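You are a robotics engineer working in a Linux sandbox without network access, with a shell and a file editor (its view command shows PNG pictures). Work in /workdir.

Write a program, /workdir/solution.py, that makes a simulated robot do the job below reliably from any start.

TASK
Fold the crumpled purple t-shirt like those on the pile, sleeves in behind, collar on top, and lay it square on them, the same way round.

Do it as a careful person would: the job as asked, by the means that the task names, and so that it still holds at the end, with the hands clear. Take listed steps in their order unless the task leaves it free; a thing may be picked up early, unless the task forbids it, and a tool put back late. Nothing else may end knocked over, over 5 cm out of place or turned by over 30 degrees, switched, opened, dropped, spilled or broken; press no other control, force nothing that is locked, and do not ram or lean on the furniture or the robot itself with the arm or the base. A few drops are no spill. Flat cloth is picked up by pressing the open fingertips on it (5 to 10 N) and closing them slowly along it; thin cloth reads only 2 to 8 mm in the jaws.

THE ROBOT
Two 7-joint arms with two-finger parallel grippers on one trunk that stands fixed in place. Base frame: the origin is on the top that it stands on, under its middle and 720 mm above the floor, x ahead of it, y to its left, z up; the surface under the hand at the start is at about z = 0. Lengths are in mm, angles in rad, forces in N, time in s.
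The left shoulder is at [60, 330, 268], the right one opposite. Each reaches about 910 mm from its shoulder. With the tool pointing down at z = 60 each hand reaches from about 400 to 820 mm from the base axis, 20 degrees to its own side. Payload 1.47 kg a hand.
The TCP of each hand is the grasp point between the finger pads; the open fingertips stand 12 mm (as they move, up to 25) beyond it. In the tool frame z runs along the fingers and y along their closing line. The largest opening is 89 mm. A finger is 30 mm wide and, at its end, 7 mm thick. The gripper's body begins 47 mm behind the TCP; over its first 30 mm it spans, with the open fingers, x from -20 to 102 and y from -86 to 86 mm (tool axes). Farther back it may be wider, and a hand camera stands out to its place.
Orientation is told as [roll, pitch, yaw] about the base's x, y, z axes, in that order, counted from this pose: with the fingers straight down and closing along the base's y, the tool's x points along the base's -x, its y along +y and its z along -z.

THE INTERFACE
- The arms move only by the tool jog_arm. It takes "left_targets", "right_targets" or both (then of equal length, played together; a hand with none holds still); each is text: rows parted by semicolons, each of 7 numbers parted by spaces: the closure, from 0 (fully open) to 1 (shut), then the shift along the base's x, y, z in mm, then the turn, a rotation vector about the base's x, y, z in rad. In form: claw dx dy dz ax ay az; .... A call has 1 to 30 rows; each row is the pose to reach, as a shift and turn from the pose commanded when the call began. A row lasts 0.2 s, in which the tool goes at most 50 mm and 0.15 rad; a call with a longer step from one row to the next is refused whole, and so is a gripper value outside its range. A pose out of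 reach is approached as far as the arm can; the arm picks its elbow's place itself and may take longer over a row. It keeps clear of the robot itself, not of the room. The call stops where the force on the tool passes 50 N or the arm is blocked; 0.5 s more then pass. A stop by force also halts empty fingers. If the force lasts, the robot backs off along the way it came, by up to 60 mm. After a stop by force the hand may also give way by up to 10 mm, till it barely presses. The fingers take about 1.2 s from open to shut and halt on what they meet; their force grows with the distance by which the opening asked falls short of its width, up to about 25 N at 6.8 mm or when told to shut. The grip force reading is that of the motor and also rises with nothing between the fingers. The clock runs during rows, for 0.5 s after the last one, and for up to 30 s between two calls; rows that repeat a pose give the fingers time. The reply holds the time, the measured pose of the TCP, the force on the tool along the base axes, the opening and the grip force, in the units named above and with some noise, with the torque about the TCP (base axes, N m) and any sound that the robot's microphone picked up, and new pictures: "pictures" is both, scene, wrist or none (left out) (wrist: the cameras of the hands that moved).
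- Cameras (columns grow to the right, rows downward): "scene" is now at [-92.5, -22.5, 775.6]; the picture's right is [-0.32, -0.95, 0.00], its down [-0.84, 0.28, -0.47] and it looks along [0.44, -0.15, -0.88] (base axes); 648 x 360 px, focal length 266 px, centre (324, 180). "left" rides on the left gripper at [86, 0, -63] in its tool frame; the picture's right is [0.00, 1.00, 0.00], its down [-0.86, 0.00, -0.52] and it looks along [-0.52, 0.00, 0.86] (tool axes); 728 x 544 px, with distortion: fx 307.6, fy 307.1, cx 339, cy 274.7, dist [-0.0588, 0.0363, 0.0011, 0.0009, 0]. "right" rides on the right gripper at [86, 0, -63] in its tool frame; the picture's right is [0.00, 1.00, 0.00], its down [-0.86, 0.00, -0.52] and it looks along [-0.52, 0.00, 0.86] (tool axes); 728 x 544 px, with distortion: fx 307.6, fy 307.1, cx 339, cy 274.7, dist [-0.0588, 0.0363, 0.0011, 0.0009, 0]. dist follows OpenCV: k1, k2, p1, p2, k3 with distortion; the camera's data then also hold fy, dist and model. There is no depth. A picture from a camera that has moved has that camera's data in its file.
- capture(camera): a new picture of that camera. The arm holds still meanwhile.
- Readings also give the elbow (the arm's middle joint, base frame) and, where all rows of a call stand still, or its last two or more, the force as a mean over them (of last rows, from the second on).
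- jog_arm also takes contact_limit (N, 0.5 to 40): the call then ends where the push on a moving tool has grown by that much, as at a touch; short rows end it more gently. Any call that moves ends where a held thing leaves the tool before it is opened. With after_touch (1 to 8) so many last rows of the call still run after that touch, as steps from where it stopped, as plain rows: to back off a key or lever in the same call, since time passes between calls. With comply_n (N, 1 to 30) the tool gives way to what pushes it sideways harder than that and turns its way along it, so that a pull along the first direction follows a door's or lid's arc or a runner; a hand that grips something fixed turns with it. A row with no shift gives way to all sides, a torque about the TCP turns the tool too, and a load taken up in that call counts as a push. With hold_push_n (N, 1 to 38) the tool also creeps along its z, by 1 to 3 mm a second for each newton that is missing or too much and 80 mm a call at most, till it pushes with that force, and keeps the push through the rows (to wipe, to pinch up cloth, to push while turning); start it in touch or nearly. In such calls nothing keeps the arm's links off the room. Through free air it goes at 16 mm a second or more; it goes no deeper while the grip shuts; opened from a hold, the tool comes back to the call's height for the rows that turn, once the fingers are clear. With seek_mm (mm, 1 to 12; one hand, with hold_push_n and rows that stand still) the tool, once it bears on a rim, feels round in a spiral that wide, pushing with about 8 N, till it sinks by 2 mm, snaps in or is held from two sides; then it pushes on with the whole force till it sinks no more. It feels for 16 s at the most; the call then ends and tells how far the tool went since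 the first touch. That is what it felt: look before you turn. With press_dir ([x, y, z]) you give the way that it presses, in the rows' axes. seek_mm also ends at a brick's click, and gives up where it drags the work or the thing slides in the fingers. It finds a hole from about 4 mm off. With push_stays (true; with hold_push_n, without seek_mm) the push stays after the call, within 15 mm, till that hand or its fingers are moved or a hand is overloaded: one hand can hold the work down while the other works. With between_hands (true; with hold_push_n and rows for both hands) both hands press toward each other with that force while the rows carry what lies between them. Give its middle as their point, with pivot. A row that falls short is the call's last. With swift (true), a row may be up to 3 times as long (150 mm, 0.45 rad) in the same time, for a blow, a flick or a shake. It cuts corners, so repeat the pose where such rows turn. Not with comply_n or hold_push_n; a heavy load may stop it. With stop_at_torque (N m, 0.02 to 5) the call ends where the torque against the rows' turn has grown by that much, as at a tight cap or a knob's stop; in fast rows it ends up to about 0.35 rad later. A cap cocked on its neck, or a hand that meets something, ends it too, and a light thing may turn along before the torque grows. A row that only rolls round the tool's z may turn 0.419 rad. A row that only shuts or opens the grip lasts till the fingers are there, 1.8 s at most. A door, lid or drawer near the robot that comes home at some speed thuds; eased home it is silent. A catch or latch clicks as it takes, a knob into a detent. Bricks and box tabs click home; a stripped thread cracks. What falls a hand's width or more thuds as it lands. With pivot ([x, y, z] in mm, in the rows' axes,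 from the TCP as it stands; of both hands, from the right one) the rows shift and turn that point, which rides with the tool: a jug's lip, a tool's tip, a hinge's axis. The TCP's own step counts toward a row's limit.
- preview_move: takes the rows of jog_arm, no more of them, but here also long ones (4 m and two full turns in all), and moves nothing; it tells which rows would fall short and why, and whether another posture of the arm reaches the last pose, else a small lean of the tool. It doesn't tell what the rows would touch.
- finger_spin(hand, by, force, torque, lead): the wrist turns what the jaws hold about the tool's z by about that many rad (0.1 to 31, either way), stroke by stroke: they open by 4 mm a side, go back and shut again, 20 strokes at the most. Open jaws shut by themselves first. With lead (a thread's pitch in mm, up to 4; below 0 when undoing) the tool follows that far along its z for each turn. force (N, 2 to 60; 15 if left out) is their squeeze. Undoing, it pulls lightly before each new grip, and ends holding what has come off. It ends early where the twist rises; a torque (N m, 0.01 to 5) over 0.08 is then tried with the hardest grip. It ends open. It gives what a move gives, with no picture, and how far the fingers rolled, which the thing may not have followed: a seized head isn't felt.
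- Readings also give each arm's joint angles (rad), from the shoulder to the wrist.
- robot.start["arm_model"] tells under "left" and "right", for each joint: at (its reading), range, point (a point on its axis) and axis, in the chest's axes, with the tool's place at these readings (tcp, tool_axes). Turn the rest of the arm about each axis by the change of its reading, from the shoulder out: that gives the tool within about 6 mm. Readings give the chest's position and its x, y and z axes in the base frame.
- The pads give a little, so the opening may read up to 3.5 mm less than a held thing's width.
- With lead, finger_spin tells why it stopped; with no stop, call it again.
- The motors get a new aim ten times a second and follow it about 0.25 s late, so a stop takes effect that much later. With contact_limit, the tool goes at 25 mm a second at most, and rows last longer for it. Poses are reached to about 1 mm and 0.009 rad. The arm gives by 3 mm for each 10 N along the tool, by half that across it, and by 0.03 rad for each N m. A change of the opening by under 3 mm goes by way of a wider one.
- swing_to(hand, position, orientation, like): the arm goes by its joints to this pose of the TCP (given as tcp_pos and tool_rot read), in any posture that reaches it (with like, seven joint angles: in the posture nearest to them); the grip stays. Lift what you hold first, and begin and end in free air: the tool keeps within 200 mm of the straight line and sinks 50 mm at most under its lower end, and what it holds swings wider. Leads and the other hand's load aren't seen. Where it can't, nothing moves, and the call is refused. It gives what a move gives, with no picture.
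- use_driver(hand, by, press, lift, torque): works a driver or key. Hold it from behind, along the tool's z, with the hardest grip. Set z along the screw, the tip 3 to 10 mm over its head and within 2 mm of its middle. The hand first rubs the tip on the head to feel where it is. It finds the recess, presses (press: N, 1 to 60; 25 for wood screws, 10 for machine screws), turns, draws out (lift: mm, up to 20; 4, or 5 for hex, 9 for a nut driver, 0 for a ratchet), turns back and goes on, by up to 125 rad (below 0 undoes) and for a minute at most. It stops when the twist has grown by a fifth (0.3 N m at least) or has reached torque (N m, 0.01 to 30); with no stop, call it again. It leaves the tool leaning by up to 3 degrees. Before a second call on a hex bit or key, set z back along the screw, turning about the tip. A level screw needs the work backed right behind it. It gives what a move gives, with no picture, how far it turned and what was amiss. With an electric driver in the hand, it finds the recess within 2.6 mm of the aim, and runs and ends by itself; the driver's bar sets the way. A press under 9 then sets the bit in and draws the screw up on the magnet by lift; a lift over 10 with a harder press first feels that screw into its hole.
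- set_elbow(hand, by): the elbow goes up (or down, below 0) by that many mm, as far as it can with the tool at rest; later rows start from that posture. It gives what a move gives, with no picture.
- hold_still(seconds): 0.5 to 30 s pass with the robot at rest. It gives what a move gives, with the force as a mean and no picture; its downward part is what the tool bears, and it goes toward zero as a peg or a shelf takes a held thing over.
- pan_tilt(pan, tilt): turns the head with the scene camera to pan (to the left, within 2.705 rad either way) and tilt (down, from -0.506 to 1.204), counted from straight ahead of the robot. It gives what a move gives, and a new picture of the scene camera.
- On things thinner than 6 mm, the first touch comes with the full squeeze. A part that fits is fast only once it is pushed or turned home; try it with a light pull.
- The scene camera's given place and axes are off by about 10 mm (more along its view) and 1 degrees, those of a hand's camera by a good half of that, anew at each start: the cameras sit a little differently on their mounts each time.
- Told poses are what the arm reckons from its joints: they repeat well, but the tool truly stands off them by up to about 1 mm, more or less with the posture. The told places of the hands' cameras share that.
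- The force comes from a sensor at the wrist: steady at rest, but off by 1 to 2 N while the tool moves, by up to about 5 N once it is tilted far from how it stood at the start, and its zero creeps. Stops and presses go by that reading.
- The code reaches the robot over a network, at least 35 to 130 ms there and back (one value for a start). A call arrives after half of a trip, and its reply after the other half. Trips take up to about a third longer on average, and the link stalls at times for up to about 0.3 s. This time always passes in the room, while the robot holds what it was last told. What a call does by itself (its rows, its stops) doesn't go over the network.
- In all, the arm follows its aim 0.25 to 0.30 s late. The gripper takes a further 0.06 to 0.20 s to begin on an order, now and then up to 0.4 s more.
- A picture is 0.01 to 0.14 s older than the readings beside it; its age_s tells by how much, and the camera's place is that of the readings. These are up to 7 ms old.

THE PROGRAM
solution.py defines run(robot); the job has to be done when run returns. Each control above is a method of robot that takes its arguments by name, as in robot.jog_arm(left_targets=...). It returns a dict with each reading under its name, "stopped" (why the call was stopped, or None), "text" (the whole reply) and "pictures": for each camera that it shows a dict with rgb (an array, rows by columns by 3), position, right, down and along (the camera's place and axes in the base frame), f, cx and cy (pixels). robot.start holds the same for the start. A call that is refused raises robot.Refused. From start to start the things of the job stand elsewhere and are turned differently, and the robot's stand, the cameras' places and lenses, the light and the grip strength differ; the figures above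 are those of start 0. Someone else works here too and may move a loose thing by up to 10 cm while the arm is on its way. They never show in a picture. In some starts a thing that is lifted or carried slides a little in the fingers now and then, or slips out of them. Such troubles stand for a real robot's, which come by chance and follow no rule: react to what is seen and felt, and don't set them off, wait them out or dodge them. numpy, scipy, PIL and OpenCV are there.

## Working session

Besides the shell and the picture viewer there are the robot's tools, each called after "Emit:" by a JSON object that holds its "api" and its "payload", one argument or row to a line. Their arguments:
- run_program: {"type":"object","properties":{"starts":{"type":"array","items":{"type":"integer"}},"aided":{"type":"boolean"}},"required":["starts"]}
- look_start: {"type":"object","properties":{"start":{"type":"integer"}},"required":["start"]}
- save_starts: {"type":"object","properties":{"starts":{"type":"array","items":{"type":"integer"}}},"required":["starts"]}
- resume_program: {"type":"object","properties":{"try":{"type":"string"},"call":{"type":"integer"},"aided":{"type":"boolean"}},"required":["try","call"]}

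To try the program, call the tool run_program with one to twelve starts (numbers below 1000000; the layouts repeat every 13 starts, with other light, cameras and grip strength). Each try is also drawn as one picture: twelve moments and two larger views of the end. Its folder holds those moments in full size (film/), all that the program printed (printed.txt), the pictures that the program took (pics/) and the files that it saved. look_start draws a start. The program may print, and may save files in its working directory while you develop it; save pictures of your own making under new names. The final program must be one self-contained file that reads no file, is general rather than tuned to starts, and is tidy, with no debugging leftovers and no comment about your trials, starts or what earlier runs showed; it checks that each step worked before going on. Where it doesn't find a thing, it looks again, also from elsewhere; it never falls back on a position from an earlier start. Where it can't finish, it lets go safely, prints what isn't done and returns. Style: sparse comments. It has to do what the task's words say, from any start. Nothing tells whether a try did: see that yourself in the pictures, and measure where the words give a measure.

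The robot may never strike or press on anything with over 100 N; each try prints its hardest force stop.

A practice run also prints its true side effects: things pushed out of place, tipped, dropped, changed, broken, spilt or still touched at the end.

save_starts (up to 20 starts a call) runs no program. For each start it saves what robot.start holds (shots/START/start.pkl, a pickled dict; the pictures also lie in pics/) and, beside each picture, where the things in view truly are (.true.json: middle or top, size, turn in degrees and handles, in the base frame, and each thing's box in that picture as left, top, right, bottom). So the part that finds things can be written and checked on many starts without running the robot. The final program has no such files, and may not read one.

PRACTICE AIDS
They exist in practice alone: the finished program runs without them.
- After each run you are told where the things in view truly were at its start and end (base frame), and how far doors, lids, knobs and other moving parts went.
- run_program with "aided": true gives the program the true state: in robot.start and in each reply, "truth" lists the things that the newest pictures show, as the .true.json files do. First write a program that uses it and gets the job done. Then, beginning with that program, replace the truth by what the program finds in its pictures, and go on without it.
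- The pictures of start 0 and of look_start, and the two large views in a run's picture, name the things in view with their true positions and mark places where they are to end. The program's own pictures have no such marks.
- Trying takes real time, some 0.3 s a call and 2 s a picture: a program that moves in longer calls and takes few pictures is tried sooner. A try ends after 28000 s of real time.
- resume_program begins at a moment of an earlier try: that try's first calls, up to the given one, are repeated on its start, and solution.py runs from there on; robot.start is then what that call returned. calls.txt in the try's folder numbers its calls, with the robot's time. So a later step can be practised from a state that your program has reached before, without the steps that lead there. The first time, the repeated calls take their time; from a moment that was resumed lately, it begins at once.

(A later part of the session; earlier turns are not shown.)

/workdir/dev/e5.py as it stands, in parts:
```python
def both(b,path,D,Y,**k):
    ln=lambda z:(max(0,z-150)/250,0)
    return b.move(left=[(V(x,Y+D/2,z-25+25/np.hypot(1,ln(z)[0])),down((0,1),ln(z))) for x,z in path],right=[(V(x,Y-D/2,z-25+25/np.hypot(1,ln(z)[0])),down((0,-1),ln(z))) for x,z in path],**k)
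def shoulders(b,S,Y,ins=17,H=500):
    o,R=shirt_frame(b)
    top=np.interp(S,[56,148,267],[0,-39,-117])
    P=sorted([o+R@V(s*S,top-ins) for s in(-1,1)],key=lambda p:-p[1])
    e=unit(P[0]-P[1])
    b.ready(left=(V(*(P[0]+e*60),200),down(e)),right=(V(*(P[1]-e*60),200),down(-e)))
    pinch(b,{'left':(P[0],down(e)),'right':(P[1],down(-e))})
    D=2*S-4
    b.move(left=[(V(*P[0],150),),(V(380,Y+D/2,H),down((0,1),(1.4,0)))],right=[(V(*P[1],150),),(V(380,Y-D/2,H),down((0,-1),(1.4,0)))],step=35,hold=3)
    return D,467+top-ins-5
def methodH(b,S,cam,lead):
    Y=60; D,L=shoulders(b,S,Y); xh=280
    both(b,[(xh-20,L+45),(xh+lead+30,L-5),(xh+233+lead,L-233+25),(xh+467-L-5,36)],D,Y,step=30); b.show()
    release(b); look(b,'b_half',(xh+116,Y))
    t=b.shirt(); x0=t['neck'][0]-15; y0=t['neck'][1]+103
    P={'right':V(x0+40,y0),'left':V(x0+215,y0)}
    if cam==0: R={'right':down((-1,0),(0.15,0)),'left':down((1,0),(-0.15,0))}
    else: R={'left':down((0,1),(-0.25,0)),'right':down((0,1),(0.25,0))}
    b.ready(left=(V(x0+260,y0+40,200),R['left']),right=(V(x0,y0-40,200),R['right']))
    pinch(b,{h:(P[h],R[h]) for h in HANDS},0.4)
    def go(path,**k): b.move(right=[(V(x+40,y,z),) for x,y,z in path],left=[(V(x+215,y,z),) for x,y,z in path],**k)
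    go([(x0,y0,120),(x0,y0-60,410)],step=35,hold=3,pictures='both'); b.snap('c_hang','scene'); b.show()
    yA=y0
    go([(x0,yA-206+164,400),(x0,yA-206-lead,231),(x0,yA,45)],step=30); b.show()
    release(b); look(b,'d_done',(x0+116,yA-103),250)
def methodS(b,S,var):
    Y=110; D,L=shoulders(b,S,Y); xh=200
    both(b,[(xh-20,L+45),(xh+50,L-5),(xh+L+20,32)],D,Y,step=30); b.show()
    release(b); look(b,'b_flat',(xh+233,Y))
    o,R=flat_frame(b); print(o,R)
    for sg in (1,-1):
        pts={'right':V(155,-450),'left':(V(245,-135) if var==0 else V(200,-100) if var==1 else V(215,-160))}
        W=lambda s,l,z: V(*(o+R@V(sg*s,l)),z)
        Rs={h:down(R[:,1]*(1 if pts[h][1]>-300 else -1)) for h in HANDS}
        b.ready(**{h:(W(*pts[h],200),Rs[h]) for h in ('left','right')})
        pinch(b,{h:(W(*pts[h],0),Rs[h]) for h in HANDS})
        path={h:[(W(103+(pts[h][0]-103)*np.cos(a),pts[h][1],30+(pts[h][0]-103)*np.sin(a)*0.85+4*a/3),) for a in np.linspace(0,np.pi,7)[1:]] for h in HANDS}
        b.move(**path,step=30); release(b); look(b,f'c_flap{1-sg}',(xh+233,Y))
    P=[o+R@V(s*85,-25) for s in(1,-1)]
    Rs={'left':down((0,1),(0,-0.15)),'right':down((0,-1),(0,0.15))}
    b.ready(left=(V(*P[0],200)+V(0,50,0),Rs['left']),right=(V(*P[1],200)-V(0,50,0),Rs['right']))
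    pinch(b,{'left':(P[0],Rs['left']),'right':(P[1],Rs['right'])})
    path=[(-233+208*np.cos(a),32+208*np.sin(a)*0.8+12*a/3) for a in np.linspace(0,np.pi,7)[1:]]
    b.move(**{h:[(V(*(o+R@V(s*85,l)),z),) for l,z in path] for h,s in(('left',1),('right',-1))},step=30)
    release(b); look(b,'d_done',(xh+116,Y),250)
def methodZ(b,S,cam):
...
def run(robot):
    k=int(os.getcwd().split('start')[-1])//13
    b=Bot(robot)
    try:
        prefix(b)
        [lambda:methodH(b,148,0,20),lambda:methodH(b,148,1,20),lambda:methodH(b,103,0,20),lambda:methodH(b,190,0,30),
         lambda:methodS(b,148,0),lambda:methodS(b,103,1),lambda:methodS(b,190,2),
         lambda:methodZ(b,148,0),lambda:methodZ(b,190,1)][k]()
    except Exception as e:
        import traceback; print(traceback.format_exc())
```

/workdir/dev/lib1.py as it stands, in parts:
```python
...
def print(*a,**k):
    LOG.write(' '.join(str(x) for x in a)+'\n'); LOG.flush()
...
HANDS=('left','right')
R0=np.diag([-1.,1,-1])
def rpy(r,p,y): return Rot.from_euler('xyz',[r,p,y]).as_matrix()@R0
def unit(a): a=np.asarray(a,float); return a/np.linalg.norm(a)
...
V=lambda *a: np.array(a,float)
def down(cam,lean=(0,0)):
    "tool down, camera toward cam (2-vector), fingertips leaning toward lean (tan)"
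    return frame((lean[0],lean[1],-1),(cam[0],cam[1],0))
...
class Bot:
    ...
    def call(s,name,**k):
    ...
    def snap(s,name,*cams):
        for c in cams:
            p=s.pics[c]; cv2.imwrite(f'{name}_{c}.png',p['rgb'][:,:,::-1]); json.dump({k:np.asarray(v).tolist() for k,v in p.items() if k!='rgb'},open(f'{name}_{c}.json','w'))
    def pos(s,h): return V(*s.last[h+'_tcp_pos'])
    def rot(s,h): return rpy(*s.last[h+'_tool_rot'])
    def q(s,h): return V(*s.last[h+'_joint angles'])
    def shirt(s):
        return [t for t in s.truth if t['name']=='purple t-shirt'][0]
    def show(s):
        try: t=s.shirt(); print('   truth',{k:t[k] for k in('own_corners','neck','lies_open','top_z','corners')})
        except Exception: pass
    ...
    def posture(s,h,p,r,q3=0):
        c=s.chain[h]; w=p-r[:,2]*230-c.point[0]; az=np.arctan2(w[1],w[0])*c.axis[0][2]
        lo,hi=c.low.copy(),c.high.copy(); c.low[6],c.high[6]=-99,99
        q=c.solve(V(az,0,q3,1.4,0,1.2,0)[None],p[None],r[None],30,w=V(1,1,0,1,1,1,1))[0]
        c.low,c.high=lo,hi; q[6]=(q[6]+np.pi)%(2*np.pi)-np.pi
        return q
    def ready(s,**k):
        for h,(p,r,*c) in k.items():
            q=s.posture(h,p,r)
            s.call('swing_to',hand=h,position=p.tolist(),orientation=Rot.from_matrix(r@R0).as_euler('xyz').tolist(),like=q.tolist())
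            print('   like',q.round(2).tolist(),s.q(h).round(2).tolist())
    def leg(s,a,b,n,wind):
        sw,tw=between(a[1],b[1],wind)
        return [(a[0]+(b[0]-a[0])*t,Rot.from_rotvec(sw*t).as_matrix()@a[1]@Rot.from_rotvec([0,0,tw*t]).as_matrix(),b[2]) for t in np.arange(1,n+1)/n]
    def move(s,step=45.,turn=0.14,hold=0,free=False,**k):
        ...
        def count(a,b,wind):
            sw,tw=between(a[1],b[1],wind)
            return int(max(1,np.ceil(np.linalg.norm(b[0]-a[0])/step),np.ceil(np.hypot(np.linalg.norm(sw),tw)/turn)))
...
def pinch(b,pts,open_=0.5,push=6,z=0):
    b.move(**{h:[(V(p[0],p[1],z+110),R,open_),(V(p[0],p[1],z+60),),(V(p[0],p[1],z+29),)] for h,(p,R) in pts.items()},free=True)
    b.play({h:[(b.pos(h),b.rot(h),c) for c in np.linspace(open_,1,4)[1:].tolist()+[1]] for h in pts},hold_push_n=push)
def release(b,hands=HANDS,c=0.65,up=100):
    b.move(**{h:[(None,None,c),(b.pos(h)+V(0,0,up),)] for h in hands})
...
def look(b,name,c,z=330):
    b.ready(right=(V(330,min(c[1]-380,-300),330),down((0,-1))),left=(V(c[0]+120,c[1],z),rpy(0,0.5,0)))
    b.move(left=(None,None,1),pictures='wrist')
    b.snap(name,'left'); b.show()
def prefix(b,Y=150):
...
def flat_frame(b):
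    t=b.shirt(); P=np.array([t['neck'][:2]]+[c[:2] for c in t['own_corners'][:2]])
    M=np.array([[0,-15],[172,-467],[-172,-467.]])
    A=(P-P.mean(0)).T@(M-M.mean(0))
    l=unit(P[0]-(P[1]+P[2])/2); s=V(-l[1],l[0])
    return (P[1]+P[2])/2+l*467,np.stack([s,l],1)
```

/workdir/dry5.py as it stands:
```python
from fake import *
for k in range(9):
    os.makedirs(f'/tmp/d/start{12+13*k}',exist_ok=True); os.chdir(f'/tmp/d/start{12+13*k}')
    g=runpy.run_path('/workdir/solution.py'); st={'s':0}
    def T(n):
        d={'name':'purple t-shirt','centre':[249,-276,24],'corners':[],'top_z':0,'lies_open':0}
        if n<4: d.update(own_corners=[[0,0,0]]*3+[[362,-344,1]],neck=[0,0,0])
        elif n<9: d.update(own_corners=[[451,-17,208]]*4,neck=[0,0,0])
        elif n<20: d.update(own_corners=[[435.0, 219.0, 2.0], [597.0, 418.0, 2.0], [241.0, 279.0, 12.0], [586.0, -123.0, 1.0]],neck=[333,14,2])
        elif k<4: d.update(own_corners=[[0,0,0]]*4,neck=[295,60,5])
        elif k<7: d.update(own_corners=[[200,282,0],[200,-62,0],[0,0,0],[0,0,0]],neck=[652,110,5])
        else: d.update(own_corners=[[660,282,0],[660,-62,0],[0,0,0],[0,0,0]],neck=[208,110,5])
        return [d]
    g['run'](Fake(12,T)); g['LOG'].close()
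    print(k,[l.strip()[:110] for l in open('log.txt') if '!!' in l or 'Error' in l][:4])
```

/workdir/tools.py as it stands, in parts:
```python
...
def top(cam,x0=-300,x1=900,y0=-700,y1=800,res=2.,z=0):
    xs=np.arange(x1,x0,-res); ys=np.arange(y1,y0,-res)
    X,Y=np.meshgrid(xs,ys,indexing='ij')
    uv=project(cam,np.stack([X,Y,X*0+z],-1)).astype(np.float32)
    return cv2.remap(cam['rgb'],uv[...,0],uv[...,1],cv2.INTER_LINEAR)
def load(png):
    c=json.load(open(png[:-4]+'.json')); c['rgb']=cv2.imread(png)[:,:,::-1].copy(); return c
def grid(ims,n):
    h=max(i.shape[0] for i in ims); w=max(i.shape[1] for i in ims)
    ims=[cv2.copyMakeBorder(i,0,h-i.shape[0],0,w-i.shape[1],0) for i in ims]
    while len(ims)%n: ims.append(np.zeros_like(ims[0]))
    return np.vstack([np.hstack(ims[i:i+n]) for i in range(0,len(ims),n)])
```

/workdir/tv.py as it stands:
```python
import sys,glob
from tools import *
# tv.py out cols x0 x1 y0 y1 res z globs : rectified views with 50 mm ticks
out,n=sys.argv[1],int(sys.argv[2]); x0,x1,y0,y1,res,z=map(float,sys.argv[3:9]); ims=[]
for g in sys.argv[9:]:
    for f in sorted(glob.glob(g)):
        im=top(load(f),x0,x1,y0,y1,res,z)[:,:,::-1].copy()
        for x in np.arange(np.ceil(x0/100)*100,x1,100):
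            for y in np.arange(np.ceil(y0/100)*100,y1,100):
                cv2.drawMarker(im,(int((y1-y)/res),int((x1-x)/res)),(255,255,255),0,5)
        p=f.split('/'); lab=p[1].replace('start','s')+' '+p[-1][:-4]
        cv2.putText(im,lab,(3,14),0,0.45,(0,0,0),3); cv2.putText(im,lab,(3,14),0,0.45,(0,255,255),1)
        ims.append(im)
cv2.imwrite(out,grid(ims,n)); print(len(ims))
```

```bash
cd /workdir; python - <<'E'
s=open('dev/e5.py').read()
s=s.replace("Y=110; D,L=shoulders(b,S,Y); xh=200","Y=95; D,L=shoulders(b,S,Y); xh=230")
s=s.replace("lambda:methodZ(b,148,0),lambda:methodZ(b,190,1)]","lambda:methodH(b,125,0,0),lambda:methodH(b,190,1,10)]")
open('dev/e5.py','w').write(s)
s=open('dry5.py').read()
s=s.replace("elif k<4:","elif k<4 or k>6:").replace("[[200,282,0],[200,-62,0],[0,0,0],[0,0,0]],neck=[652,110,5]","[[230,267,0],[230,-77,0],[0,0,0],[0,0,0]],neck=[682,95,5]")
open('dry5.py','w').write(s)
E
cat dev/lib1.py dev/e5.py > solution.py; python dry5.py
```

```text
0 ['!! predicted short right 1 19.2 [-0.41, -1.16, 0.28, 2.31, 0.85, 2.0, 3.05]']
1 ['!! predicted short right 1 19.2 [-0.41, -1.16, 0.28, 2.31, 0.85, 2.0, 3.05]']
2 ['!! predicted short right 1 19.2 [-0.41, -1.16, 0.28, 2.31, 0.85, 2.0, 3.05]']
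3 ['!! predicted short right 1 19.2 [-0.41, -1.16, 0.28, 2.31, 0.85, 2.0, 3.05]']
4 ['!! predicted short right 1 19.2 [-0.41, -1.16, 0.28, 2.31, 0.85, 2.0, 3.05]']
5 ['!! predicted short right 1 19.2 [-0.41, -1.16, 0.28, 2.31, 0.85, 2.0, 3.05]']
6 ['!! predicted short right 1 19.2 [-0.41, -1.16, 0.28, 2.31, 0.85, 2.0, 3.05]']
7 ['!! predicted short right 1 19.2 [-0.41, -1.16, 0.28, 2.31, 0.85, 2.0, 3.05]']
8 ['!! predicted short right 1 19.2 [-0.41, -1.16, 0.28, 2.31, 0.85, 2.0, 3.05]']
```

Emit:
{"api": "run_program", "payload": {
  "starts": [12,25,38,51,64,77,90,103,116],
  "aided": true
}}

```text
start 12: the program ran to its end; ended at 134 s after 33 calls; force stops 0; side effects: none; picture: runs/009_start12/film.png
truly, at the start (base frame, mm): purple t-shirt middle [249.0, -276.0, 24.0], its own corners (two of the hem, then the upper outer ends) [[307.0, -238.0, 1.0], [285.0, -251.0, 2.0], [200.0, -247.0, 1.0], [362.0, -344.0, 1.0]], the middle of its top edge [227.0, -339.0, 2.0], 21% lying open; folded purple t-shirt middle [555.0, -299.0, 31.0], turned 91.0 degrees; folded purple t-shirt middle [558.0, -303.0, 10.0], turned 89.0 degrees
truly, at the end (base frame, mm): purple t-shirt middle [390.0, 77.0, 11.0], its own corners (two of the hem, then the upper outer ends) [[245.0, -12.0, 2.0], [286.0, 139.0, 2.0], [386.0, 54.0, 6.0], [389.0, 89.0, 1.0]], the middle of its top edge [293.0, 85.0, 6.0], 31% lying open; folded purple t-shirt middle [555.0, -299.0, 31.0], turned 91.0 degrees; folded purple t-shirt middle [558.0, -303.0, 10.0], turned 89.0 degrees

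start 25: the program ran to its end; ended at 133 s after 33 calls; force stops 0; side effects: none; picture: runs/009_start25/film.png
truly, at the start (base frame, mm): purple t-shirt middle [249.0, -276.0, 24.0], its own corners (two of the hem, then the upper outer ends) [[307.0, -238.0, 1.0], [285.0, -251.0, 2.0], [200.0, -247.0, 1.0], [362.0, -344.0, 1.0]], the middle of its top edge [227.0, -339.0, 2.0], 21% lying open; folded purple t-shirt middle [555.0, -299.0, 31.0], turned 91.0 degrees; folded purple t-shirt middle [558.0, -303.0, 10.0], turned 89.0 degrees
truly, at the end (base frame, mm): purple t-shirt middle [396.0, 75.0, 11.0], its own corners (two of the hem, then the upper outer ends) [[257.0, 0.0, 2.0], [287.0, 136.0, 12.0], [410.0, 163.0, 1.0], [389.0, 61.0, 1.0]], the middle of its top edge [299.0, 77.0, 21.0], 34% lying open; folded purple t-shirt middle [555.0, -299.0, 31.0], turned 91.0 degrees; folded purple t-shirt middle [558.0, -303.0, 10.0], turned 89.0 degrees

start 38: the program ran to its end; ended at 136 s after 33 calls; force stops 0; side effects: none; picture: runs/009_start38/film.png
truly, at the start (base frame, mm): purple t-shirt middle [249.0, -276.0, 24.0], its own corners (two of the hem, then the upper outer ends) [[307.0, -238.0, 1.0], [285.0, -251.0, 2.0], [200.0, -247.0, 1.0], [362.0, -344.0, 1.0]], the middle of its top edge [227.0, -339.0, 2.0], 21% lying open; folded purple t-shirt middle [555.0, -299.0, 31.0], turned 91.0 degrees; folded purple t-shirt middle [558.0, -303.0, 10.0], turned 89.0 degrees
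truly, at the end (base frame, mm): purple t-shirt middle [381.0, 84.0, 14.0], its own corners (two of the hem, then the upper outer ends) [[234.0, 1.0, 2.0], [281.0, 175.0, 2.0], [408.0, 105.0, 1.0], [401.0, 77.0, 1.0]], the middle of its top edge [295.0, 86.0, 10.0], 32% lying open; folded purple t-shirt middle [555.0, -299.0, 31.0], turned 91.0 degrees; folded purple t-shirt middle [558.0, -303.0, 10.0], turned 89.0 degrees

start 51: the program ran to its end; ended at 108 s after 28 calls; force stops 0; side effects: merch tee is still touched; picture: runs/009_start51/film.png
truly, at the start (base frame, mm): purple t-shirt middle [249.0, -276.0, 24.0], its own corners (two of the hem, then the upper outer ends) [[307.0, -238.0, 1.0], [285.0, -251.0, 2.0], [200.0, -247.0, 1.0], [362.0, -344.0, 1.0]], the middle of its top edge [227.0, -339.0, 2.0], 21% lying open; folded purple t-shirt middle [555.0, -299.0, 31.0], turned 91.0 degrees; folded purple t-shirt middle [558.0, -303.0, 10.0], turned 89.0 degrees
truly, at the end (base frame, mm): purple t-shirt middle [423.0, 104.0, 234.0], its own corners (two of the hem, then the upper outer ends) [[335.0, 79.0, 86.0], [341.0, 127.0, 215.0], [397.0, 178.0, 219.0], [427.0, 67.0, 9.0]], the middle of its top edge [416.0, 103.0, 265.0], 11% lying open

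start 64: the program ran to its end; ended at 87 s after 22 calls; force stops 0; side effects: none; picture: runs/009_start64/film.png
truly, at the start (base frame, mm): purple t-shirt middle [249.0, -276.0, 24.0], its own corners (two of the hem, then the upper outer ends) [[307.0, -238.0, 1.0], [285.0, -251.0, 2.0], [200.0, -247.0, 1.0], [362.0, -344.0, 1.0]], the middle of its top edge [227.0, -339.0, 2.0], 21% lying open; folded purple t-shirt middle [555.0, -299.0, 31.0], turned 91.0 degrees; folded purple t-shirt middle [558.0, -303.0, 10.0], turned 89.0 degrees
truly, at the end (base frame, mm): purple t-shirt middle [442.0, 226.0, 18.0], its own corners (two of the hem, then the upper outer ends) [[412.0, 236.0, 2.0], [283.0, 275.0, 2.0], [582.0, 313.0, 1.0], [274.0, 177.0, 26.0]], the middle of its top edge [539.0, 264.0, 23.0], 28% lying open; folded purple t-shirt middle [555.0, -299.0, 31.0], turned 91.0 degrees; folded purple t-shirt middle [558.0, -303.0, 10.0], turned 89.0 degrees

start 77: the program ran to its end; ended at 94 s after 22 calls; force stops 0; side effects: none; picture: runs/009_start77/film.png
truly, at the start (base frame, mm): purple t-shirt middle [249.0, -276.0, 24.0], its own corners (two of the hem, then the upper outer ends) [[307.0, -238.0, 1.0], [285.0, -251.0, 2.0], [200.0, -247.0, 1.0], [362.0, -344.0, 1.0]], the middle of its top edge [227.0, -339.0, 2.0], 21% lying open; folded purple t-shirt middle [555.0, -299.0, 31.0], turned 91.0 degrees; folded purple t-shirt middle [558.0, -303.0, 10.0], turned 89.0 degrees
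truly, at the end (base frame, mm): purple t-shirt middle [482.0, 109.0, 7.0], its own corners (two of the hem, then the upper outer ends) [[305.0, -39.0, 2.0], [289.0, 207.0, 2.0], [544.0, 183.0, 20.0], [512.0, -76.0, 8.0]], the middle of its top edge [696.0, 91.0, 2.0], 73% lying open; folded purple t-shirt middle [555.0, -299.0, 31.0], turned 91.0 degrees; folded purple t-shirt middle [558.0, -303.0, 10.0], turned 89.0 degrees

start 90: the program ran to its end; ended at 89 s after 22 calls; force stops 0; side effects: none; picture: runs/009_start90/film.png
truly, at the start (base frame, mm): purple t-shirt middle [249.0, -276.0, 24.0], its own corners (two of the hem, then the upper outer ends) [[307.0, -238.0, 1.0], [285.0, -251.0, 2.0], [200.0, -247.0, 1.0], [362.0, -344.0, 1.0]], the middle of its top edge [227.0, -339.0, 2.0], 21% lying open; folded purple t-shirt middle [555.0, -299.0, 31.0], turned 91.0 degrees; folded purple t-shirt middle [558.0, -303.0, 10.0], turned 89.0 degrees
truly, at the end (base frame, mm): purple t-shirt middle [486.0, 106.0, 5.0], its own corners (two of the hem, then the upper outer ends) [[267.0, -20.0, 2.0], [248.0, 291.0, 2.0], [628.0, 355.0, 9.0], [595.0, -160.0, 10.0]], the middle of its top edge [561.0, 95.0, 6.0], 83% lying open; folded purple t-shirt middle [555.0, -299.0, 31.0], turned 91.0 degrees; folded purple t-shirt middle [558.0, -303.0, 10.0], turned 89.0 degrees

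start 103: the program ran to its end; ended at 116 s after 28 calls; force stops 0; side effects: none; picture: runs/009_start103/film.png
truly, at the start (base frame, mm): purple t-shirt middle [249.0, -276.0, 24.0], its own corners (two of the hem, then the upper outer ends) [[307.0, -238.0, 1.0], [285.0, -251.0, 2.0], [200.0, -247.0, 1.0], [362.0, -344.0, 1.0]], the middle of its top edge [227.0, -339.0, 2.0], 21% lying open; folded purple t-shirt middle [555.0, -299.0, 31.0], turned 91.0 degrees; folded purple t-shirt middle [558.0, -303.0, 10.0], turned 89.0 degrees
truly, at the end (base frame, mm): purple t-shirt middle [376.0, 174.0, 24.0], its own corners (two of the hem, then the upper outer ends) [[378.0, 165.0, 2.0], [277.0, 205.0, 5.0], [412.0, 239.0, 3.0], [277.0, 132.0, 2.0]], the middle of its top edge [392.0, 198.0, 27.0], 20% lying open

start 116: the program ran to its end; ended at 111 s after 28 calls; force stops 0; side effects: merch tee is still touched; picture: runs/009_start116/film.png
truly, at the start (base frame, mm): purple t-shirt middle [249.0, -276.0, 24.0], its own corners (two of the hem, then the upper outer ends) [[307.0, -238.0, 1.0], [285.0, -251.0, 2.0], [200.0, -247.0, 1.0], [362.0, -344.0, 1.0]], the middle of its top edge [227.0, -339.0, 2.0], 21% lying open; folded purple t-shirt middle [555.0, -299.0, 31.0], turned 91.0 degrees; folded purple t-shirt middle [558.0, -303.0, 10.0], turned 89.0 degrees
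truly, at the end (base frame, mm): purple t-shirt middle [434.0, 94.0, 179.0], its own corners (two of the hem, then the upper outer ends) [[344.0, 53.0, 7.0], [407.0, 145.0, 103.0], [414.0, 194.0, 217.0], [449.0, 11.0, 8.0]], the middle of its top edge [406.0, 73.0, 227.0], 14% lying open
```

```bash
cd /workdir; python tv.py v/m.png 4 180 740 -220 400 1.6 5 'runs/009_*/[bd]_*left.png'; for d in runs/009_*; do echo == $d; grep '^#\|!!\|Refused\|>>' $d/log.txt | sed -n '15,$p' | awk '/^#/{printf "%s:%s/%s ", $1, $10, $18; next}{print substr($0,1,200)}'; echo; done
```

```text
9
== runs/009_start103
#12:g44.4/g44.8 #13:g0.0/g44.8 #14:g0.0/g44.8 #15:g0.0/g44.8 #16:g44.0/g44.8 #17:g4.8/g0.0 #18:g4.4/g0.0 #19:g4.4/g0.0 #20:g31.2/g30.8 #21:g31.2/g30.8 #22:g31.2/g30.8 #23:g0.0/g30.8 #24:g0.0/g30.8 #25:g0.0/g30.8 #26:g52.8/g52.8 #27:g0.0/g0.0    !! predicted short right 1 50.9 [1.07, 0.98, 0.01, 0.14, -0.14, 1.94, -2.13]
#28:g0.0/g0.0    >> right hand out of reach, approached as far as the arm can: row 8 (row 8: the arm is stretched; short by 8.0 mm and 0.0 rad)
   !! short left [592. 241. 410.] [-0.77, 0.69, 1.31, 1.42, -0.59, 1.66, 0.51]
    print('   !! short',h,base[h][0],s.q(h).round(2).tolist()); raise Short

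== runs/009_start116
#14:g0.0/g44.9 #15:g0.0/g44.9 #16:g44.9/g44.9 #17:g3.2/g2.7 #18:g3.2/g2.7 #19:g3.2/g2.7 #20:g31.3/g30.8 #21:g31.3/g30.8 #22:g31.3/g30.8 #23:g0.0/g30.8 #24:g0.0/g30.8 #25:g0.0/g30.8 #26:g52.9/g53.6 #27:g0.0/g6.8    !! predicted short left 1 49.6 [0.34, 0.84, 0.03, 0.33, 0.07, 2.19, 1.97]
#28:g0.0/g6.5    >> left hand out of reach, approached as far as the arm can: row 10 (row 10: the arm is stretched; short by 12.0 mm and 0.0 rad)
   !! short left [605. 105. 410.] [0.32, 0.87, 0.02, 0.41, 0.07, 2.09, 1.94]
    print('   !! short',h,base[h][0],s.q(h).round(2).tolist()); raise Short

== runs/009_start12
#14:g0.0/g43.9 #15:g0.0/g43.9 #16:g43.9/g43.9 #17:g2.8/g2.8 #18:g2.8/g2.8 #19:g2.8/g2.8 #20:g30.8/g30.8 #21:g30.8/g30.8 #22:g30.8/g30.8 #23:g0.0/g30.8 #24:g0.0/g30.8 #25:g0.0/g30.8 #26:g53.6/g52.9 #27:g6.4/g8.1 #28:g6.4/g8.1 #29:g6.4/g8.1 #30:g31.3/g30.8 #31:g31.3/g30.8 #32:g31.3/g30.8 #33:g0.0/g30.8 
== runs/009_start25
#14:g0.0/g44.0 #15:g0.0/g44.0 #16:g44.4/g44.0 #17:g3.3/g3.0 #18:g3.0/g2.2 #19:g3.0/g2.2 #20:g30.7/g30.3 #21:g30.7/g30.3 #22:g30.7/g30.3 #23:g0.0/g30.3 #24:g0.0/g30.3 #25:g0.0/g30.3 #26:g53.3/g54.0 #27:g3.7/g4.8 #28:g3.0/g4.4 #29:g3.0/g4.4 #30:g30.7/g31.1 #31:g30.7/g31.1 #32:g30.7/g31.1 #33:g0.0/g31.1 
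== runs/009_start38
#14:g0.0/g44.8 #15:g0.0/g44.8 #16:g44.8/g44.8 #17:g4.9/g3.2 #18:g2.9/g2.9 #19:g2.9/g3.2 #20:g30.8/g31.1 #21:g30.8/g31.1 #22:g30.8/g31.1 #23:g0.0/g31.1 #24:g0.0/g31.1 #25:g0.0/g31.1 #26:g52.7/g53.3 #27:g4.3/g9.2 #28:g4.0/g9.2 #29:g4.0/g9.2 #30:g31.1/g31.1 #31:g31.1/g31.1 #32:g31.1/g31.1 #33:g0.0/g31.1 
== runs/009_start51
#14:g0.0/g44.1 #15:g0.0/g44.1 #16:g44.4/g44.1 #17:g3.8/g3.5 #18:g3.8/g3.1 #19:g3.5/g3.1 #20:g30.8/g31.1 #21:g30.8/g31.1 #22:g30.8/g31.1 #23:g0.0/g31.1 #24:g0.0/g31.1 #25:g0.0/g31.1 #26:g52.8/g53.2 #27:g0.0/g7.7    !! predicted short left 1 26.7 [0.36, 0.82, 0.03, 0.31, 0.04, 2.13, 0.41]
#28:g0.0/g7.3    >> left hand out of reach, approached as far as the arm can: row 11 (row 11: the arm is stretched; short by 8.0 mm and 0.0 rad)
   !! short left [605. 103. 410.] [0.35, 0.81, 0.04, 0.41, 0.03, 2.06, 0.39]
    print('   !! short',h,base[h][0],s.q(h).round(2).tolist()); raise Short

== runs/009_start64
#13:g0.0/g44.8 #14:g0.0/g44.8 #15:g0.0/g44.8 #16:g44.0/g44.8 #17:g5.2/g0.0 #18:g4.8/g0.0 #19:g4.8/g0.0 #20:g30.7/g30.7 #21:g30.7/g30.7     raise Refused(got["refused"])
Refused: it found no way there; nothing moved

== runs/009_start77
#14:g0.0/g44.1 #15:g0.0/g44.1 #16:g44.4/g44.1 #17:g3.1/g3.1 #18:g2.8/g2.8 #19:g2.8/g2.8 #20:g30.8/g30.8 #21:g30.8/g30.8     raise Refused(got["refused"])
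Refused: it found no way there; nothing moved

== runs/009_start90
#13:g0.0/g44.4 #14:g0.0/g44.4 #15:g0.0/g44.4 #16:g44.0/g44.4 #17:g4.0/g3.2 #18:g3.6/g3.2 #19:g3.6/g3.2 #20:g30.8/g31.2 #21:g30.8/g31.2     raise Refused(got["refused"])
Refused: it found no way there; nothing moved
```

View /workdir/v/m.png

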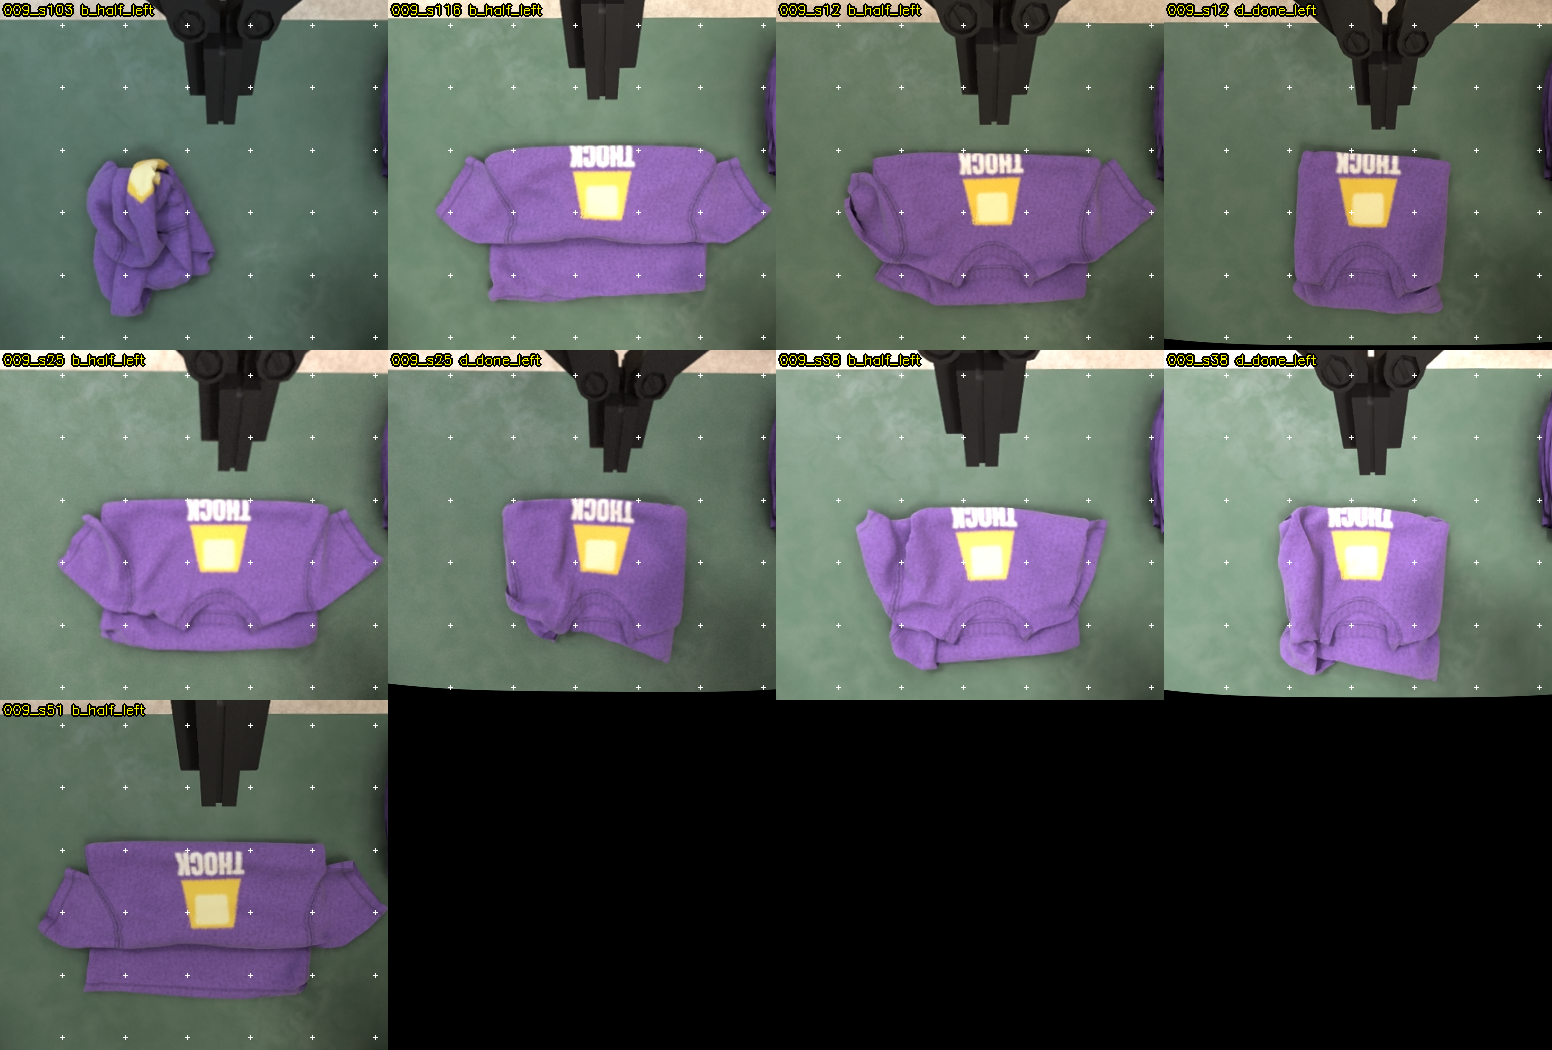

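```bash
cd /workdir; cat > /tmp/p.py <<'E'
import sys,re,glob; sys.path.insert(0,'/workdir')
from tools import *
ims=[]
for s in (64,103,12,25,38,77):
    d=f'runs/009_start{s}'; im=top(load(d+'/a_diag_left.png'),200,620,-200,330,1.0,3)[:,:,::-1].copy()
    L=[l for l in open(d+'/log.txt') if l.startswith('#16') or l.startswith('#17')]
    for l in L:
        for m in re.findall(r'[LR] \[(.*?)\]',l):
            x,y,z=map(float,m.split(',')); cv2.circle(im,(int(330-y),int(620-x)),3,(0,255,255),1)
    print(s,*[l[:170] for l in L]); ims.append(im)
cv2.imwrite('v/m.png',grid(ims,3))
E
python /tmp/p.py
```

```text
64 #16 jog_arm real 3 t=62.8 L [272.9, 149.2, 29.5] g44.0 F[-0.2, -0.2, 0.4] R [457.2, -82.6, 29.6] g44.8 F[-0.3, -0.2, 0.6] 
 #17 jog_arm real 55 t=70.7 L [274.0, 148.6, 27.4] g5.2 F[-0.5, -0.1, 5.7] R [458.6, -81.8, 26.8] g0.0 F[0.4, 0.6, 5.6] 

103 #16 jog_arm real 3 t=62.7 L [289.6, 135.2, 29.8] g44.0 F[-0.1, 0.5, 0.0] R [435.5, -68.1, 28.2] g44.8 F[-0.2, 0.0, 0.1] 
 #17 jog_arm real 86 t=74.5 L [290.8, 133.9, 27.4] g4.8 F[0.8, 0.1, 6.1] R [437.6, -67.0, 26.4] g0.0 F[0.9, -0.3, 6.1] 

12 #16 jog_arm real 3 t=63.5 L [278.3, 163.8, 28.6] g43.9 F[0.2, -0.2, -0.1] R [460.4, -70.5, 28.8] g43.9 F[0.1, 0.1, 0.5] 
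 #17 jog_arm real 53 t=71.5 L [279.8, 163.4, 27.1] g2.8 F[1.3, 0.5, 6.0] R [462.5, -68.5, 27.1] g2.8 F[0.5, 0.7, 6.0] 

25 #16 jog_arm real 2 t=64.3 L [279.6, 164.7, 28.8] g44.4 F[0.0, -0.4, 0.4] R [464.7, -66.1, 29.3] g44.0 F[-0.1, -0.4, 0.0] 
 #17 jog_arm real 86 t=75.7 L [281.2, 164.5, 27.0] g3.3 F[0.6, 0.8, 6.1] R [465.7, -64.6, 26.2] g3.0 F[-0.1, -0.4, 6.1] 

38 #16 jog_arm real 3 t=65.4 L [295.4, 120.3, 28.7] g44.8 F[0.0, 0.0, 0.0] R [419.1, -44.1, 29.7] g44.8 F[0.3, 0.3, 0.1] 
 #17 jog_arm real 52 t=73.7 L [296.7, 119.1, 27.7] g4.9 F[1.0, 0.3, 4.2] R [421.0, -42.7, 26.9] g3.2 F[-0.6, 0.3, 6.2] 

77 #16 jog_arm real 3 t=67.1 L [286.2, 105.1, 29.4] g44.4 F[-0.5, 0.3, 0.2] R [415.5, -55.5, 29.2] g44.1 F[-0.1, 0.1, 0.2] 
 #17 jog_arm real 84 t=78.7 L [287.5, 104.4, 26.9] g3.1 F[0.1, -0.1, 6.0] R [417.1, -54.2, 26.9] g3.1 F[1.0, 1.0, 5.7] 
```

View /workdir/v/m.png

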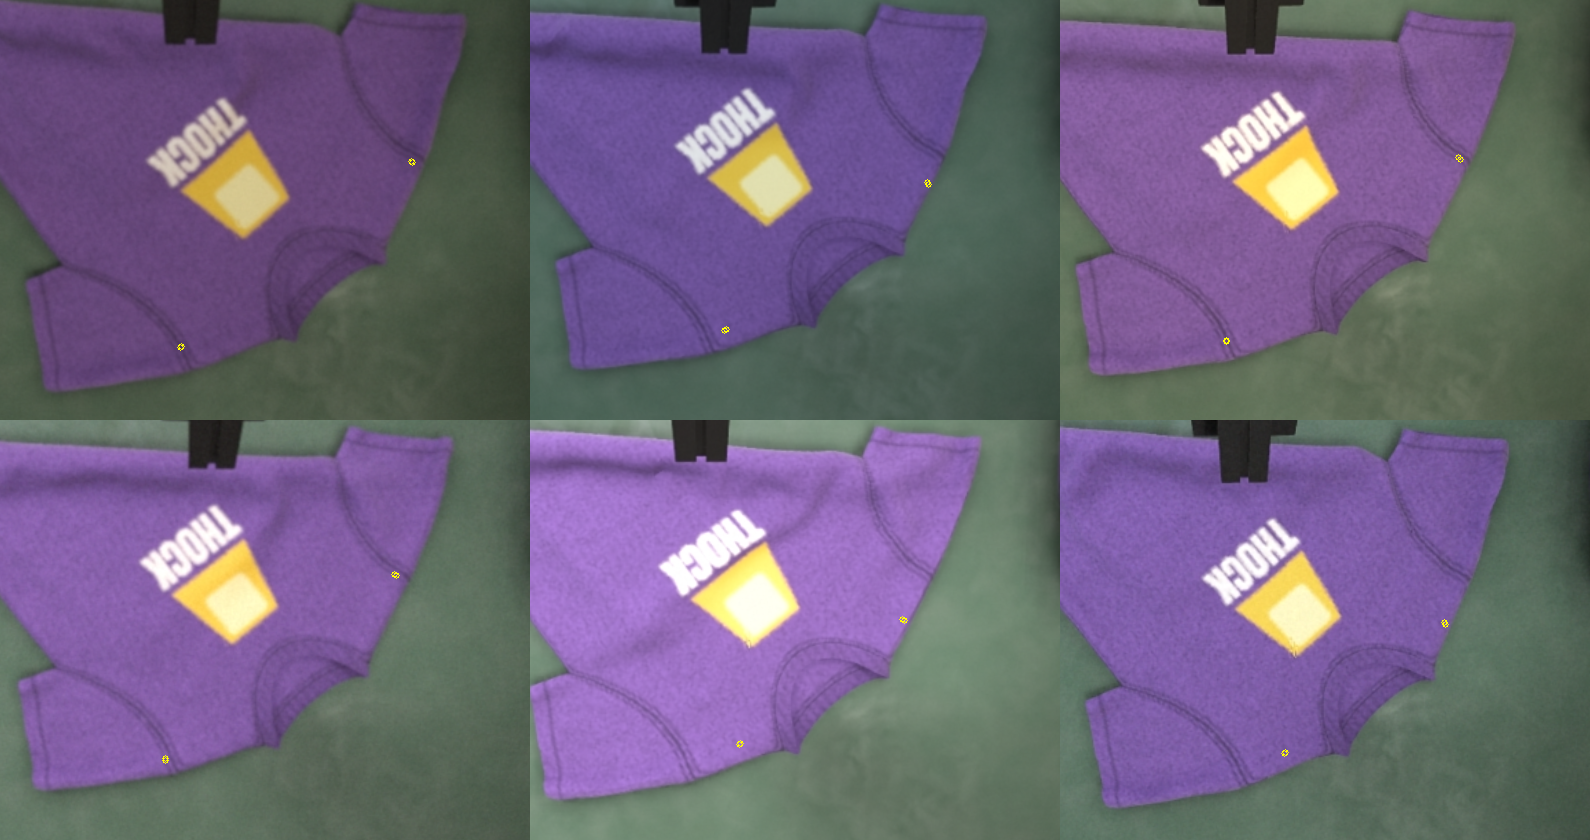

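```bash
cd /workdir; python - <<'E'
s=open('dev/lib1.py').read()
a=s.index("    def ready(s,**k):"); b=s.index("    def leg(s,a,b,n,wind):")
s=s[:a]+"""    def settle(s,h):
        p,r=s.pos(h),s.rot(h); q=s.posture(h,p,r)
        if np.abs(q-s.q(h))[:4].max()>0.35:
            try: s.call('swing_to',hand=h,position=p.tolist(),orientation=Rot.from_matrix(r@R0).as_euler('xyz').tolist(),like=q.tolist())
            except s.r.Refused as e: print('   !! refused',e,q.round(2).tolist(),s.q(h).round(2).tolist())
    def ready(s,**k):
        for h,w in k.items():
            s.settle(h); s.move(**{h:[(V(*s.pos(h)[:2],max(s.pos(h)[2],180)),),w]},free=True); s.settle(h)
"""+s[b:]
s=s.replace("left=(V(c[0]+120,c[1],z),rpy(0,0.5,0))","left=(V(c[0]+100,c[1],z),rpy(0,0.5,0))")
open('dev/lib1.py','w').write(s)
s=open('dev/e5.py').read()
a=s.index("def methodH")
s=s[:a].replace("    e=unit(P[0]-P[1])\n","    e=unit(P[0]-P[1]); P[1]=P[1]-R[:,1]*8; P[0]=P[0]+R[:,1]*2\n")
s+='''
def half(b,S,Y=60,xh=280,extra=45,lead=20):
    D,L=shoulders(b,S,Y)
    x=xh+extra
    both(b,[(x-20,L+45),(x+lead+30,L-5),(xh+233+lead+extra/2,L-233+25+extra/2),(xh+467-L-5,36)],D,Y,step=30); b.show()
    release(b); look(b,'b_half',(xh+116,Y))
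    t=b.shirt(); return t['neck'][0]-15,t['neck'][1]
def zfold(b,x0,yc,hands,onpile=False,lead=20,narrow=10):
    y0=yc+103
    if hands==2:
        off={'right':45,'left':205}; R={'right':down((-1,0),(0.15,0)),'left':down((1,0),(-0.15,0))}
        b.ready(left=(V(x0+260,y0+40,200),R['left']),right=(V(x0,y0-40,200),R['right']))
    else:
        off={'left':hands}; R={'left':down((1,0))}
        b.ready(left=(V(x0+hands,y0,200),R['left']))
    pinch(b,{h:(V(x0+off[h],y0),R[h]) for h in off},0.4)
    def go(path,**k): b.move(**{h:[(V(x+off[h],y,z),Rot.from_rotvec([-t,0,0]).as_matrix()@R[h]) for x,y,z,t in path] for h in off},**k)
    go([(x0,y0,120,0),(x0,y0-60,400,0.5)],step=35,hold=3,pictures='both'); b.snap('c_hang','scene'); b.show()
    yA=y0; zs=0; t=0.5
    if onpile: x0=555-122; yA=-299+103; zs=41; t=0.9
    go([(x0,yA-206+164+narrow,400+zs,t),(x0,yA-206-lead+narrow,225+zs,t/2),(x0,yA,45+zs,0)],step=30); b.show()
    release(b,list(off)); look(b,'d_done',(x0+116,yA-103) if not onpile else (430,-200),250)
def carry(b,xf,yc,ins=17,H=250):
    R=down((0,-1)); b.ready(left=(V(xf-ins,yc,200),R)); pinch(b,{'left':(V(xf-ins,yc),R)},0.3,z=8)
    d=np.sign(ins); xe=xf-d*235
    b.move(left=[(V(xf-d*100,yc,H-60),),(V(xf-d*200,yc,H+40),)],step=30,hold=3,pictures='both'); b.snap('e_hang','scene')
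    b.move(left=[(V(xf-d*220,yc+40,H+10),),(V(xf-d*170,yc+40,H-20),),(V(xf-ins,yc+40,45),)],step=30)
    release(b,['left']); look(b,'f_carried',(xf-d*116,yc),250)
def methodS(b,S,var,H=250):
    Y=95; D,L=shoulders(b,S,Y); xh=230
    both(b,[(xh-20,L+45),(xh+50,L-5),(xh+L+20,32)],D,Y,step=30); b.show()
    release(b); look(b,'b_flat',(xh+233,Y))
    o,R=flat_frame(b); print(o,R)
    for sg in (1,-1):
        pts={'right':V(152,-445),'left':(V(235,-140) if var==0 else V(200,-105) if var==1 else V(215,-165))}
        W=lambda s,l,z: V(*(o+R@V(sg*s,l)),z)
        Rs={h:down(R[:,1]*(1 if pts[h][1]>-300 else -1)) for h in HANDS}
        b.ready(**{h:(W(*pts[h],200),Rs[h]) for h in ('left','right')})
        pinch(b,{h:(W(*pts[h],0),Rs[h]) for h in HANDS})
        path={h:[(W(103+(pts[h][0]-103)*np.cos(a),pts[h][1],30+(pts[h][0]-103)*np.sin(a)*0.85+4*a/3),) for a in np.linspace(0,np.pi,7)[1:]] for h in HANDS}
        b.move(**path,step=30); release(b); look(b,f'c_flap{1-sg}',(xh+233,Y))
    P=[o+R@V(s*85,-32) for s in(1,-1)]
    Rs={'left':down((0,1),(0,-0.15)),'right':down((0,-1),(0,0.15))}
    b.ready(left=(V(*P[0],200)+V(0,50,0),Rs['left']),right=(V(*P[1],200)-V(0,50,0),Rs['right']))
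    pinch(b,{'left':(P[0],Rs['left']),'right':(P[1],Rs['right'])})
    path=[(-240+208*np.cos(a),32+208*np.sin(a)*0.8+12*a/3) for a in np.linspace(0,np.pi,7)[1:]]
    b.move(**{h:[(V(*(o+R@V(s*85,l)),z),) for l,z in path] for h,s in(('left',1),('right',-1))},step=30)
    release(b); look(b,'d_done',(xh+116,Y),250)
    t=b.shirt(); carry(b,max(c[0] for c in t['corners']),t['neck'][1],22,H)
def run(robot):
    k=int(os.getcwd().split('start')[-1])//13
    b=Bot(robot)
    try:
        prefix(b)
        if k==0:
            zfold(b,*half(b,148),2); t=b.shirt(); carry(b,max(c[0] for c in t['corners']),t['neck'][1],22)
        if k==1: zfold(b,*half(b,148),125)
        if k==2: zfold(b,*half(b,160),140)
        if k==3: zfold(b,*half(b,160),2,True)
        if k==4: zfold(b,*half(b,148),2,True)
        if k==5: methodS(b,148,0)
        if k==6: methodS(b,160,1)
        if k==7: methodS(b,148,2,200)
        if k==8: methodS(b,160,0,200)
    except Exception as e:
        import traceback; print(traceback.format_exc())
'''
open('dev/e6.py','w').write(s)
s=open('dry5.py').read()
s=s.replace("elif k<4 or k>6:","elif k<5:").replace("elif k<7:","elif k<9:").replace("'corners':[]","'corners':[[500,0,0]]").replace("n<20","st['s']==0").replace("    def T(n):\n","    def T(n):\n        if os.path.exists('log.txt') and open('log.txt').read().count('truth')>2: st['s']=1\n")
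open('dry5.py','w').write(s)
E
cat dev/lib1.py dev/e6.py > solution.py; python dry5.py
```

```text
0 ['!! predicted short right 1 19.2 [-0.41, -1.16, 0.28, 2.31, 0.85, 2.0, 3.05]', '!! predicted short right 0 23.6 [1.39, 0.68, -0.42, 0.68, -0.15, 2.17, -2.25]', '!! short right [325. 163.  45.] [0.98, 2.06, -0.2, -0.05, 0.18, 2.66, -1.9]', "print('   !! short',h,base[h][0],s.q(h).round(2).tolist()); raise Short"]
1 ['!! predicted short right 1 19.2 [-0.41, -1.16, 0.28, 2.31, 0.85, 2.0, 3.05]']
2 ['!! predicted short right 1 19.2 [-0.41, -1.16, 0.28, 2.31, 0.85, 2.0, 3.05]']
3 ['!! predicted short right 1 19.2 [-0.41, -1.16, 0.28, 2.31, 0.85, 2.0, 3.05]', '!! predicted short left 0 79.8 [0.43, 0.81, 0.33, 0.68, 0.53, 1.29, 0.52]', '!! predicted short left 1 189.5 [0.63, 0.97, 0.38, 0.68, 0.11, 1.16, 0.77]', '!! predicted short left 2 173.1 [0.65, 1.12, 0.24, 0.68, -0.07, 1.35, 0.78]']
4 ['!! predicted short right 1 19.2 [-0.41, -1.16, 0.28, 2.31, 0.85, 2.0, 3.05]', '!! predicted short left 0 79.8 [0.43, 0.81, 0.33, 0.68, 0.53, 1.29, 0.52]', '!! predicted short left 1 189.5 [0.63, 0.97, 0.38, 0.68, 0.11, 1.16, 0.77]', '!! predicted short left 2 173.1 [0.65, 1.12, 0.24, 0.68, -0.07, 1.35, 0.78]']
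5 ['!! predicted short right 1 19.2 [-0.41, -1.16, 0.28, 2.31, 0.85, 2.0, 3.05]', '!! predicted short left 1 32.4 [0.24, 0.99, 0.61, 0.32, -0.24, 2.32, -2.51]', '!! short left [563.  95. 330.] [0.27, 1.01, 0.59, 0.26, -0.24, 2.35, -2.54]', "print('   !! short',h,base[h][0],s.q(h).round(2).tolist()); raise Short"]
6 ['!! predicted short right 1 19.2 [-0.41, -1.16, 0.28, 2.31, 0.85, 2.0, 3.05]', '!! predicted short left 1 28.4 [0.2, 0.91, 0.62, 0.46, -0.22, 2.26, -2.51]', '!! short left [563.  95. 330.] [0.13, 0.86, 0.67, 0.61, -0.21, 2.2, -2.49]', "print('   !! short',h,base[h][0],s.q(h).round(2).tolist()); raise Short"]
7 ['!! predicted short right 1 19.2 [-0.41, -1.16, 0.28, 2.31, 0.85, 2.0, 3.05]', '!! predicted short left 1 32.4 [0.24, 0.99, 0.61, 0.32, -0.24, 2.32, -2.51]', '!! short left [563.  95. 330.] [0.27, 1.01, 0.59, 0.26, -0.24, 2.35, -2.54]', "print('   !! short',h,base[h][0],s.q(h).round(2).tolist()); raise Short"]
8 ['!! predicted short right 1 19.2 [-0.41, -1.16, 0.28, 2.31, 0.85, 2.0, 3.05]', '!! predicted short left 1 28.4 [0.2, 0.91, 0.62, 0.46, -0.22, 2.26, -2.51]', '!! short left [563.  95. 330.] [0.13, 0.86, 0.67, 0.61, -0.21, 2.2, -2.49]', "print('   !! short',h,base[h][0],s.q(h).round(2).tolist()); raise Short"]
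```

```bash
cd /workdir; python - <<'E'
s=open('dev/lib1.py').read()
s=s.replace("left=(V(c[0]+100,c[1],z),rpy(0,0.5,0))","left=(V(c[0]-130,c[1],z),down((1,0),(0.6,0)))")
open('dev/lib1.py','w').write(s)
s=open('dev/e6.py').read()
s=s.replace("Rot.from_rotvec([-t,0,0])","Rot.from_rotvec([-t if h=='left' else t,0,0])")
s=s.replace("zfold(b,*half(b,160),2,True)","zfold(b,*half(b,160),2,narrow=20)").replace("zfold(b,*half(b,148),2,True)","zfold(b,*half(b,148,extra=60),2,lead=0,narrow=20)")
open('dev/e6.py','w').write(s)
E
cat dev/lib1.py dev/e6.py > solution.py; python dry5.py
```

```text
0 ['!! predicted short right 1 19.2 [-0.41, -1.16, 0.28, 2.31, 0.85, 2.0, 3.05]']
1 ['!! predicted short right 1 19.2 [-0.41, -1.16, 0.28, 2.31, 0.85, 2.0, 3.05]']
2 ['!! predicted short right 1 19.2 [-0.41, -1.16, 0.28, 2.31, 0.85, 2.0, 3.05]']
3 ['!! predicted short right 1 19.2 [-0.41, -1.16, 0.28, 2.31, 0.85, 2.0, 3.05]']
4 ['!! predicted short right 1 19.2 [-0.41, -1.16, 0.28, 2.31, 0.85, 2.0, 3.05]']
5 ['!! predicted short right 1 19.2 [-0.41, -1.16, 0.28, 2.31, 0.85, 2.0, 3.05]']
6 ['!! predicted short right 1 19.2 [-0.41, -1.16, 0.28, 2.31, 0.85, 2.0, 3.05]', '!! predicted short left 1 3.0 [2.4, -0.23, -1.82, 2.05, -0.27, 1.05, -0.86]']
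7 ['!! predicted short right 1 19.2 [-0.41, -1.16, 0.28, 2.31, 0.85, 2.0, 3.05]']
8 ['!! predicted short right 1 19.2 [-0.41, -1.16, 0.28, 2.31, 0.85, 2.0, 3.05]']
```

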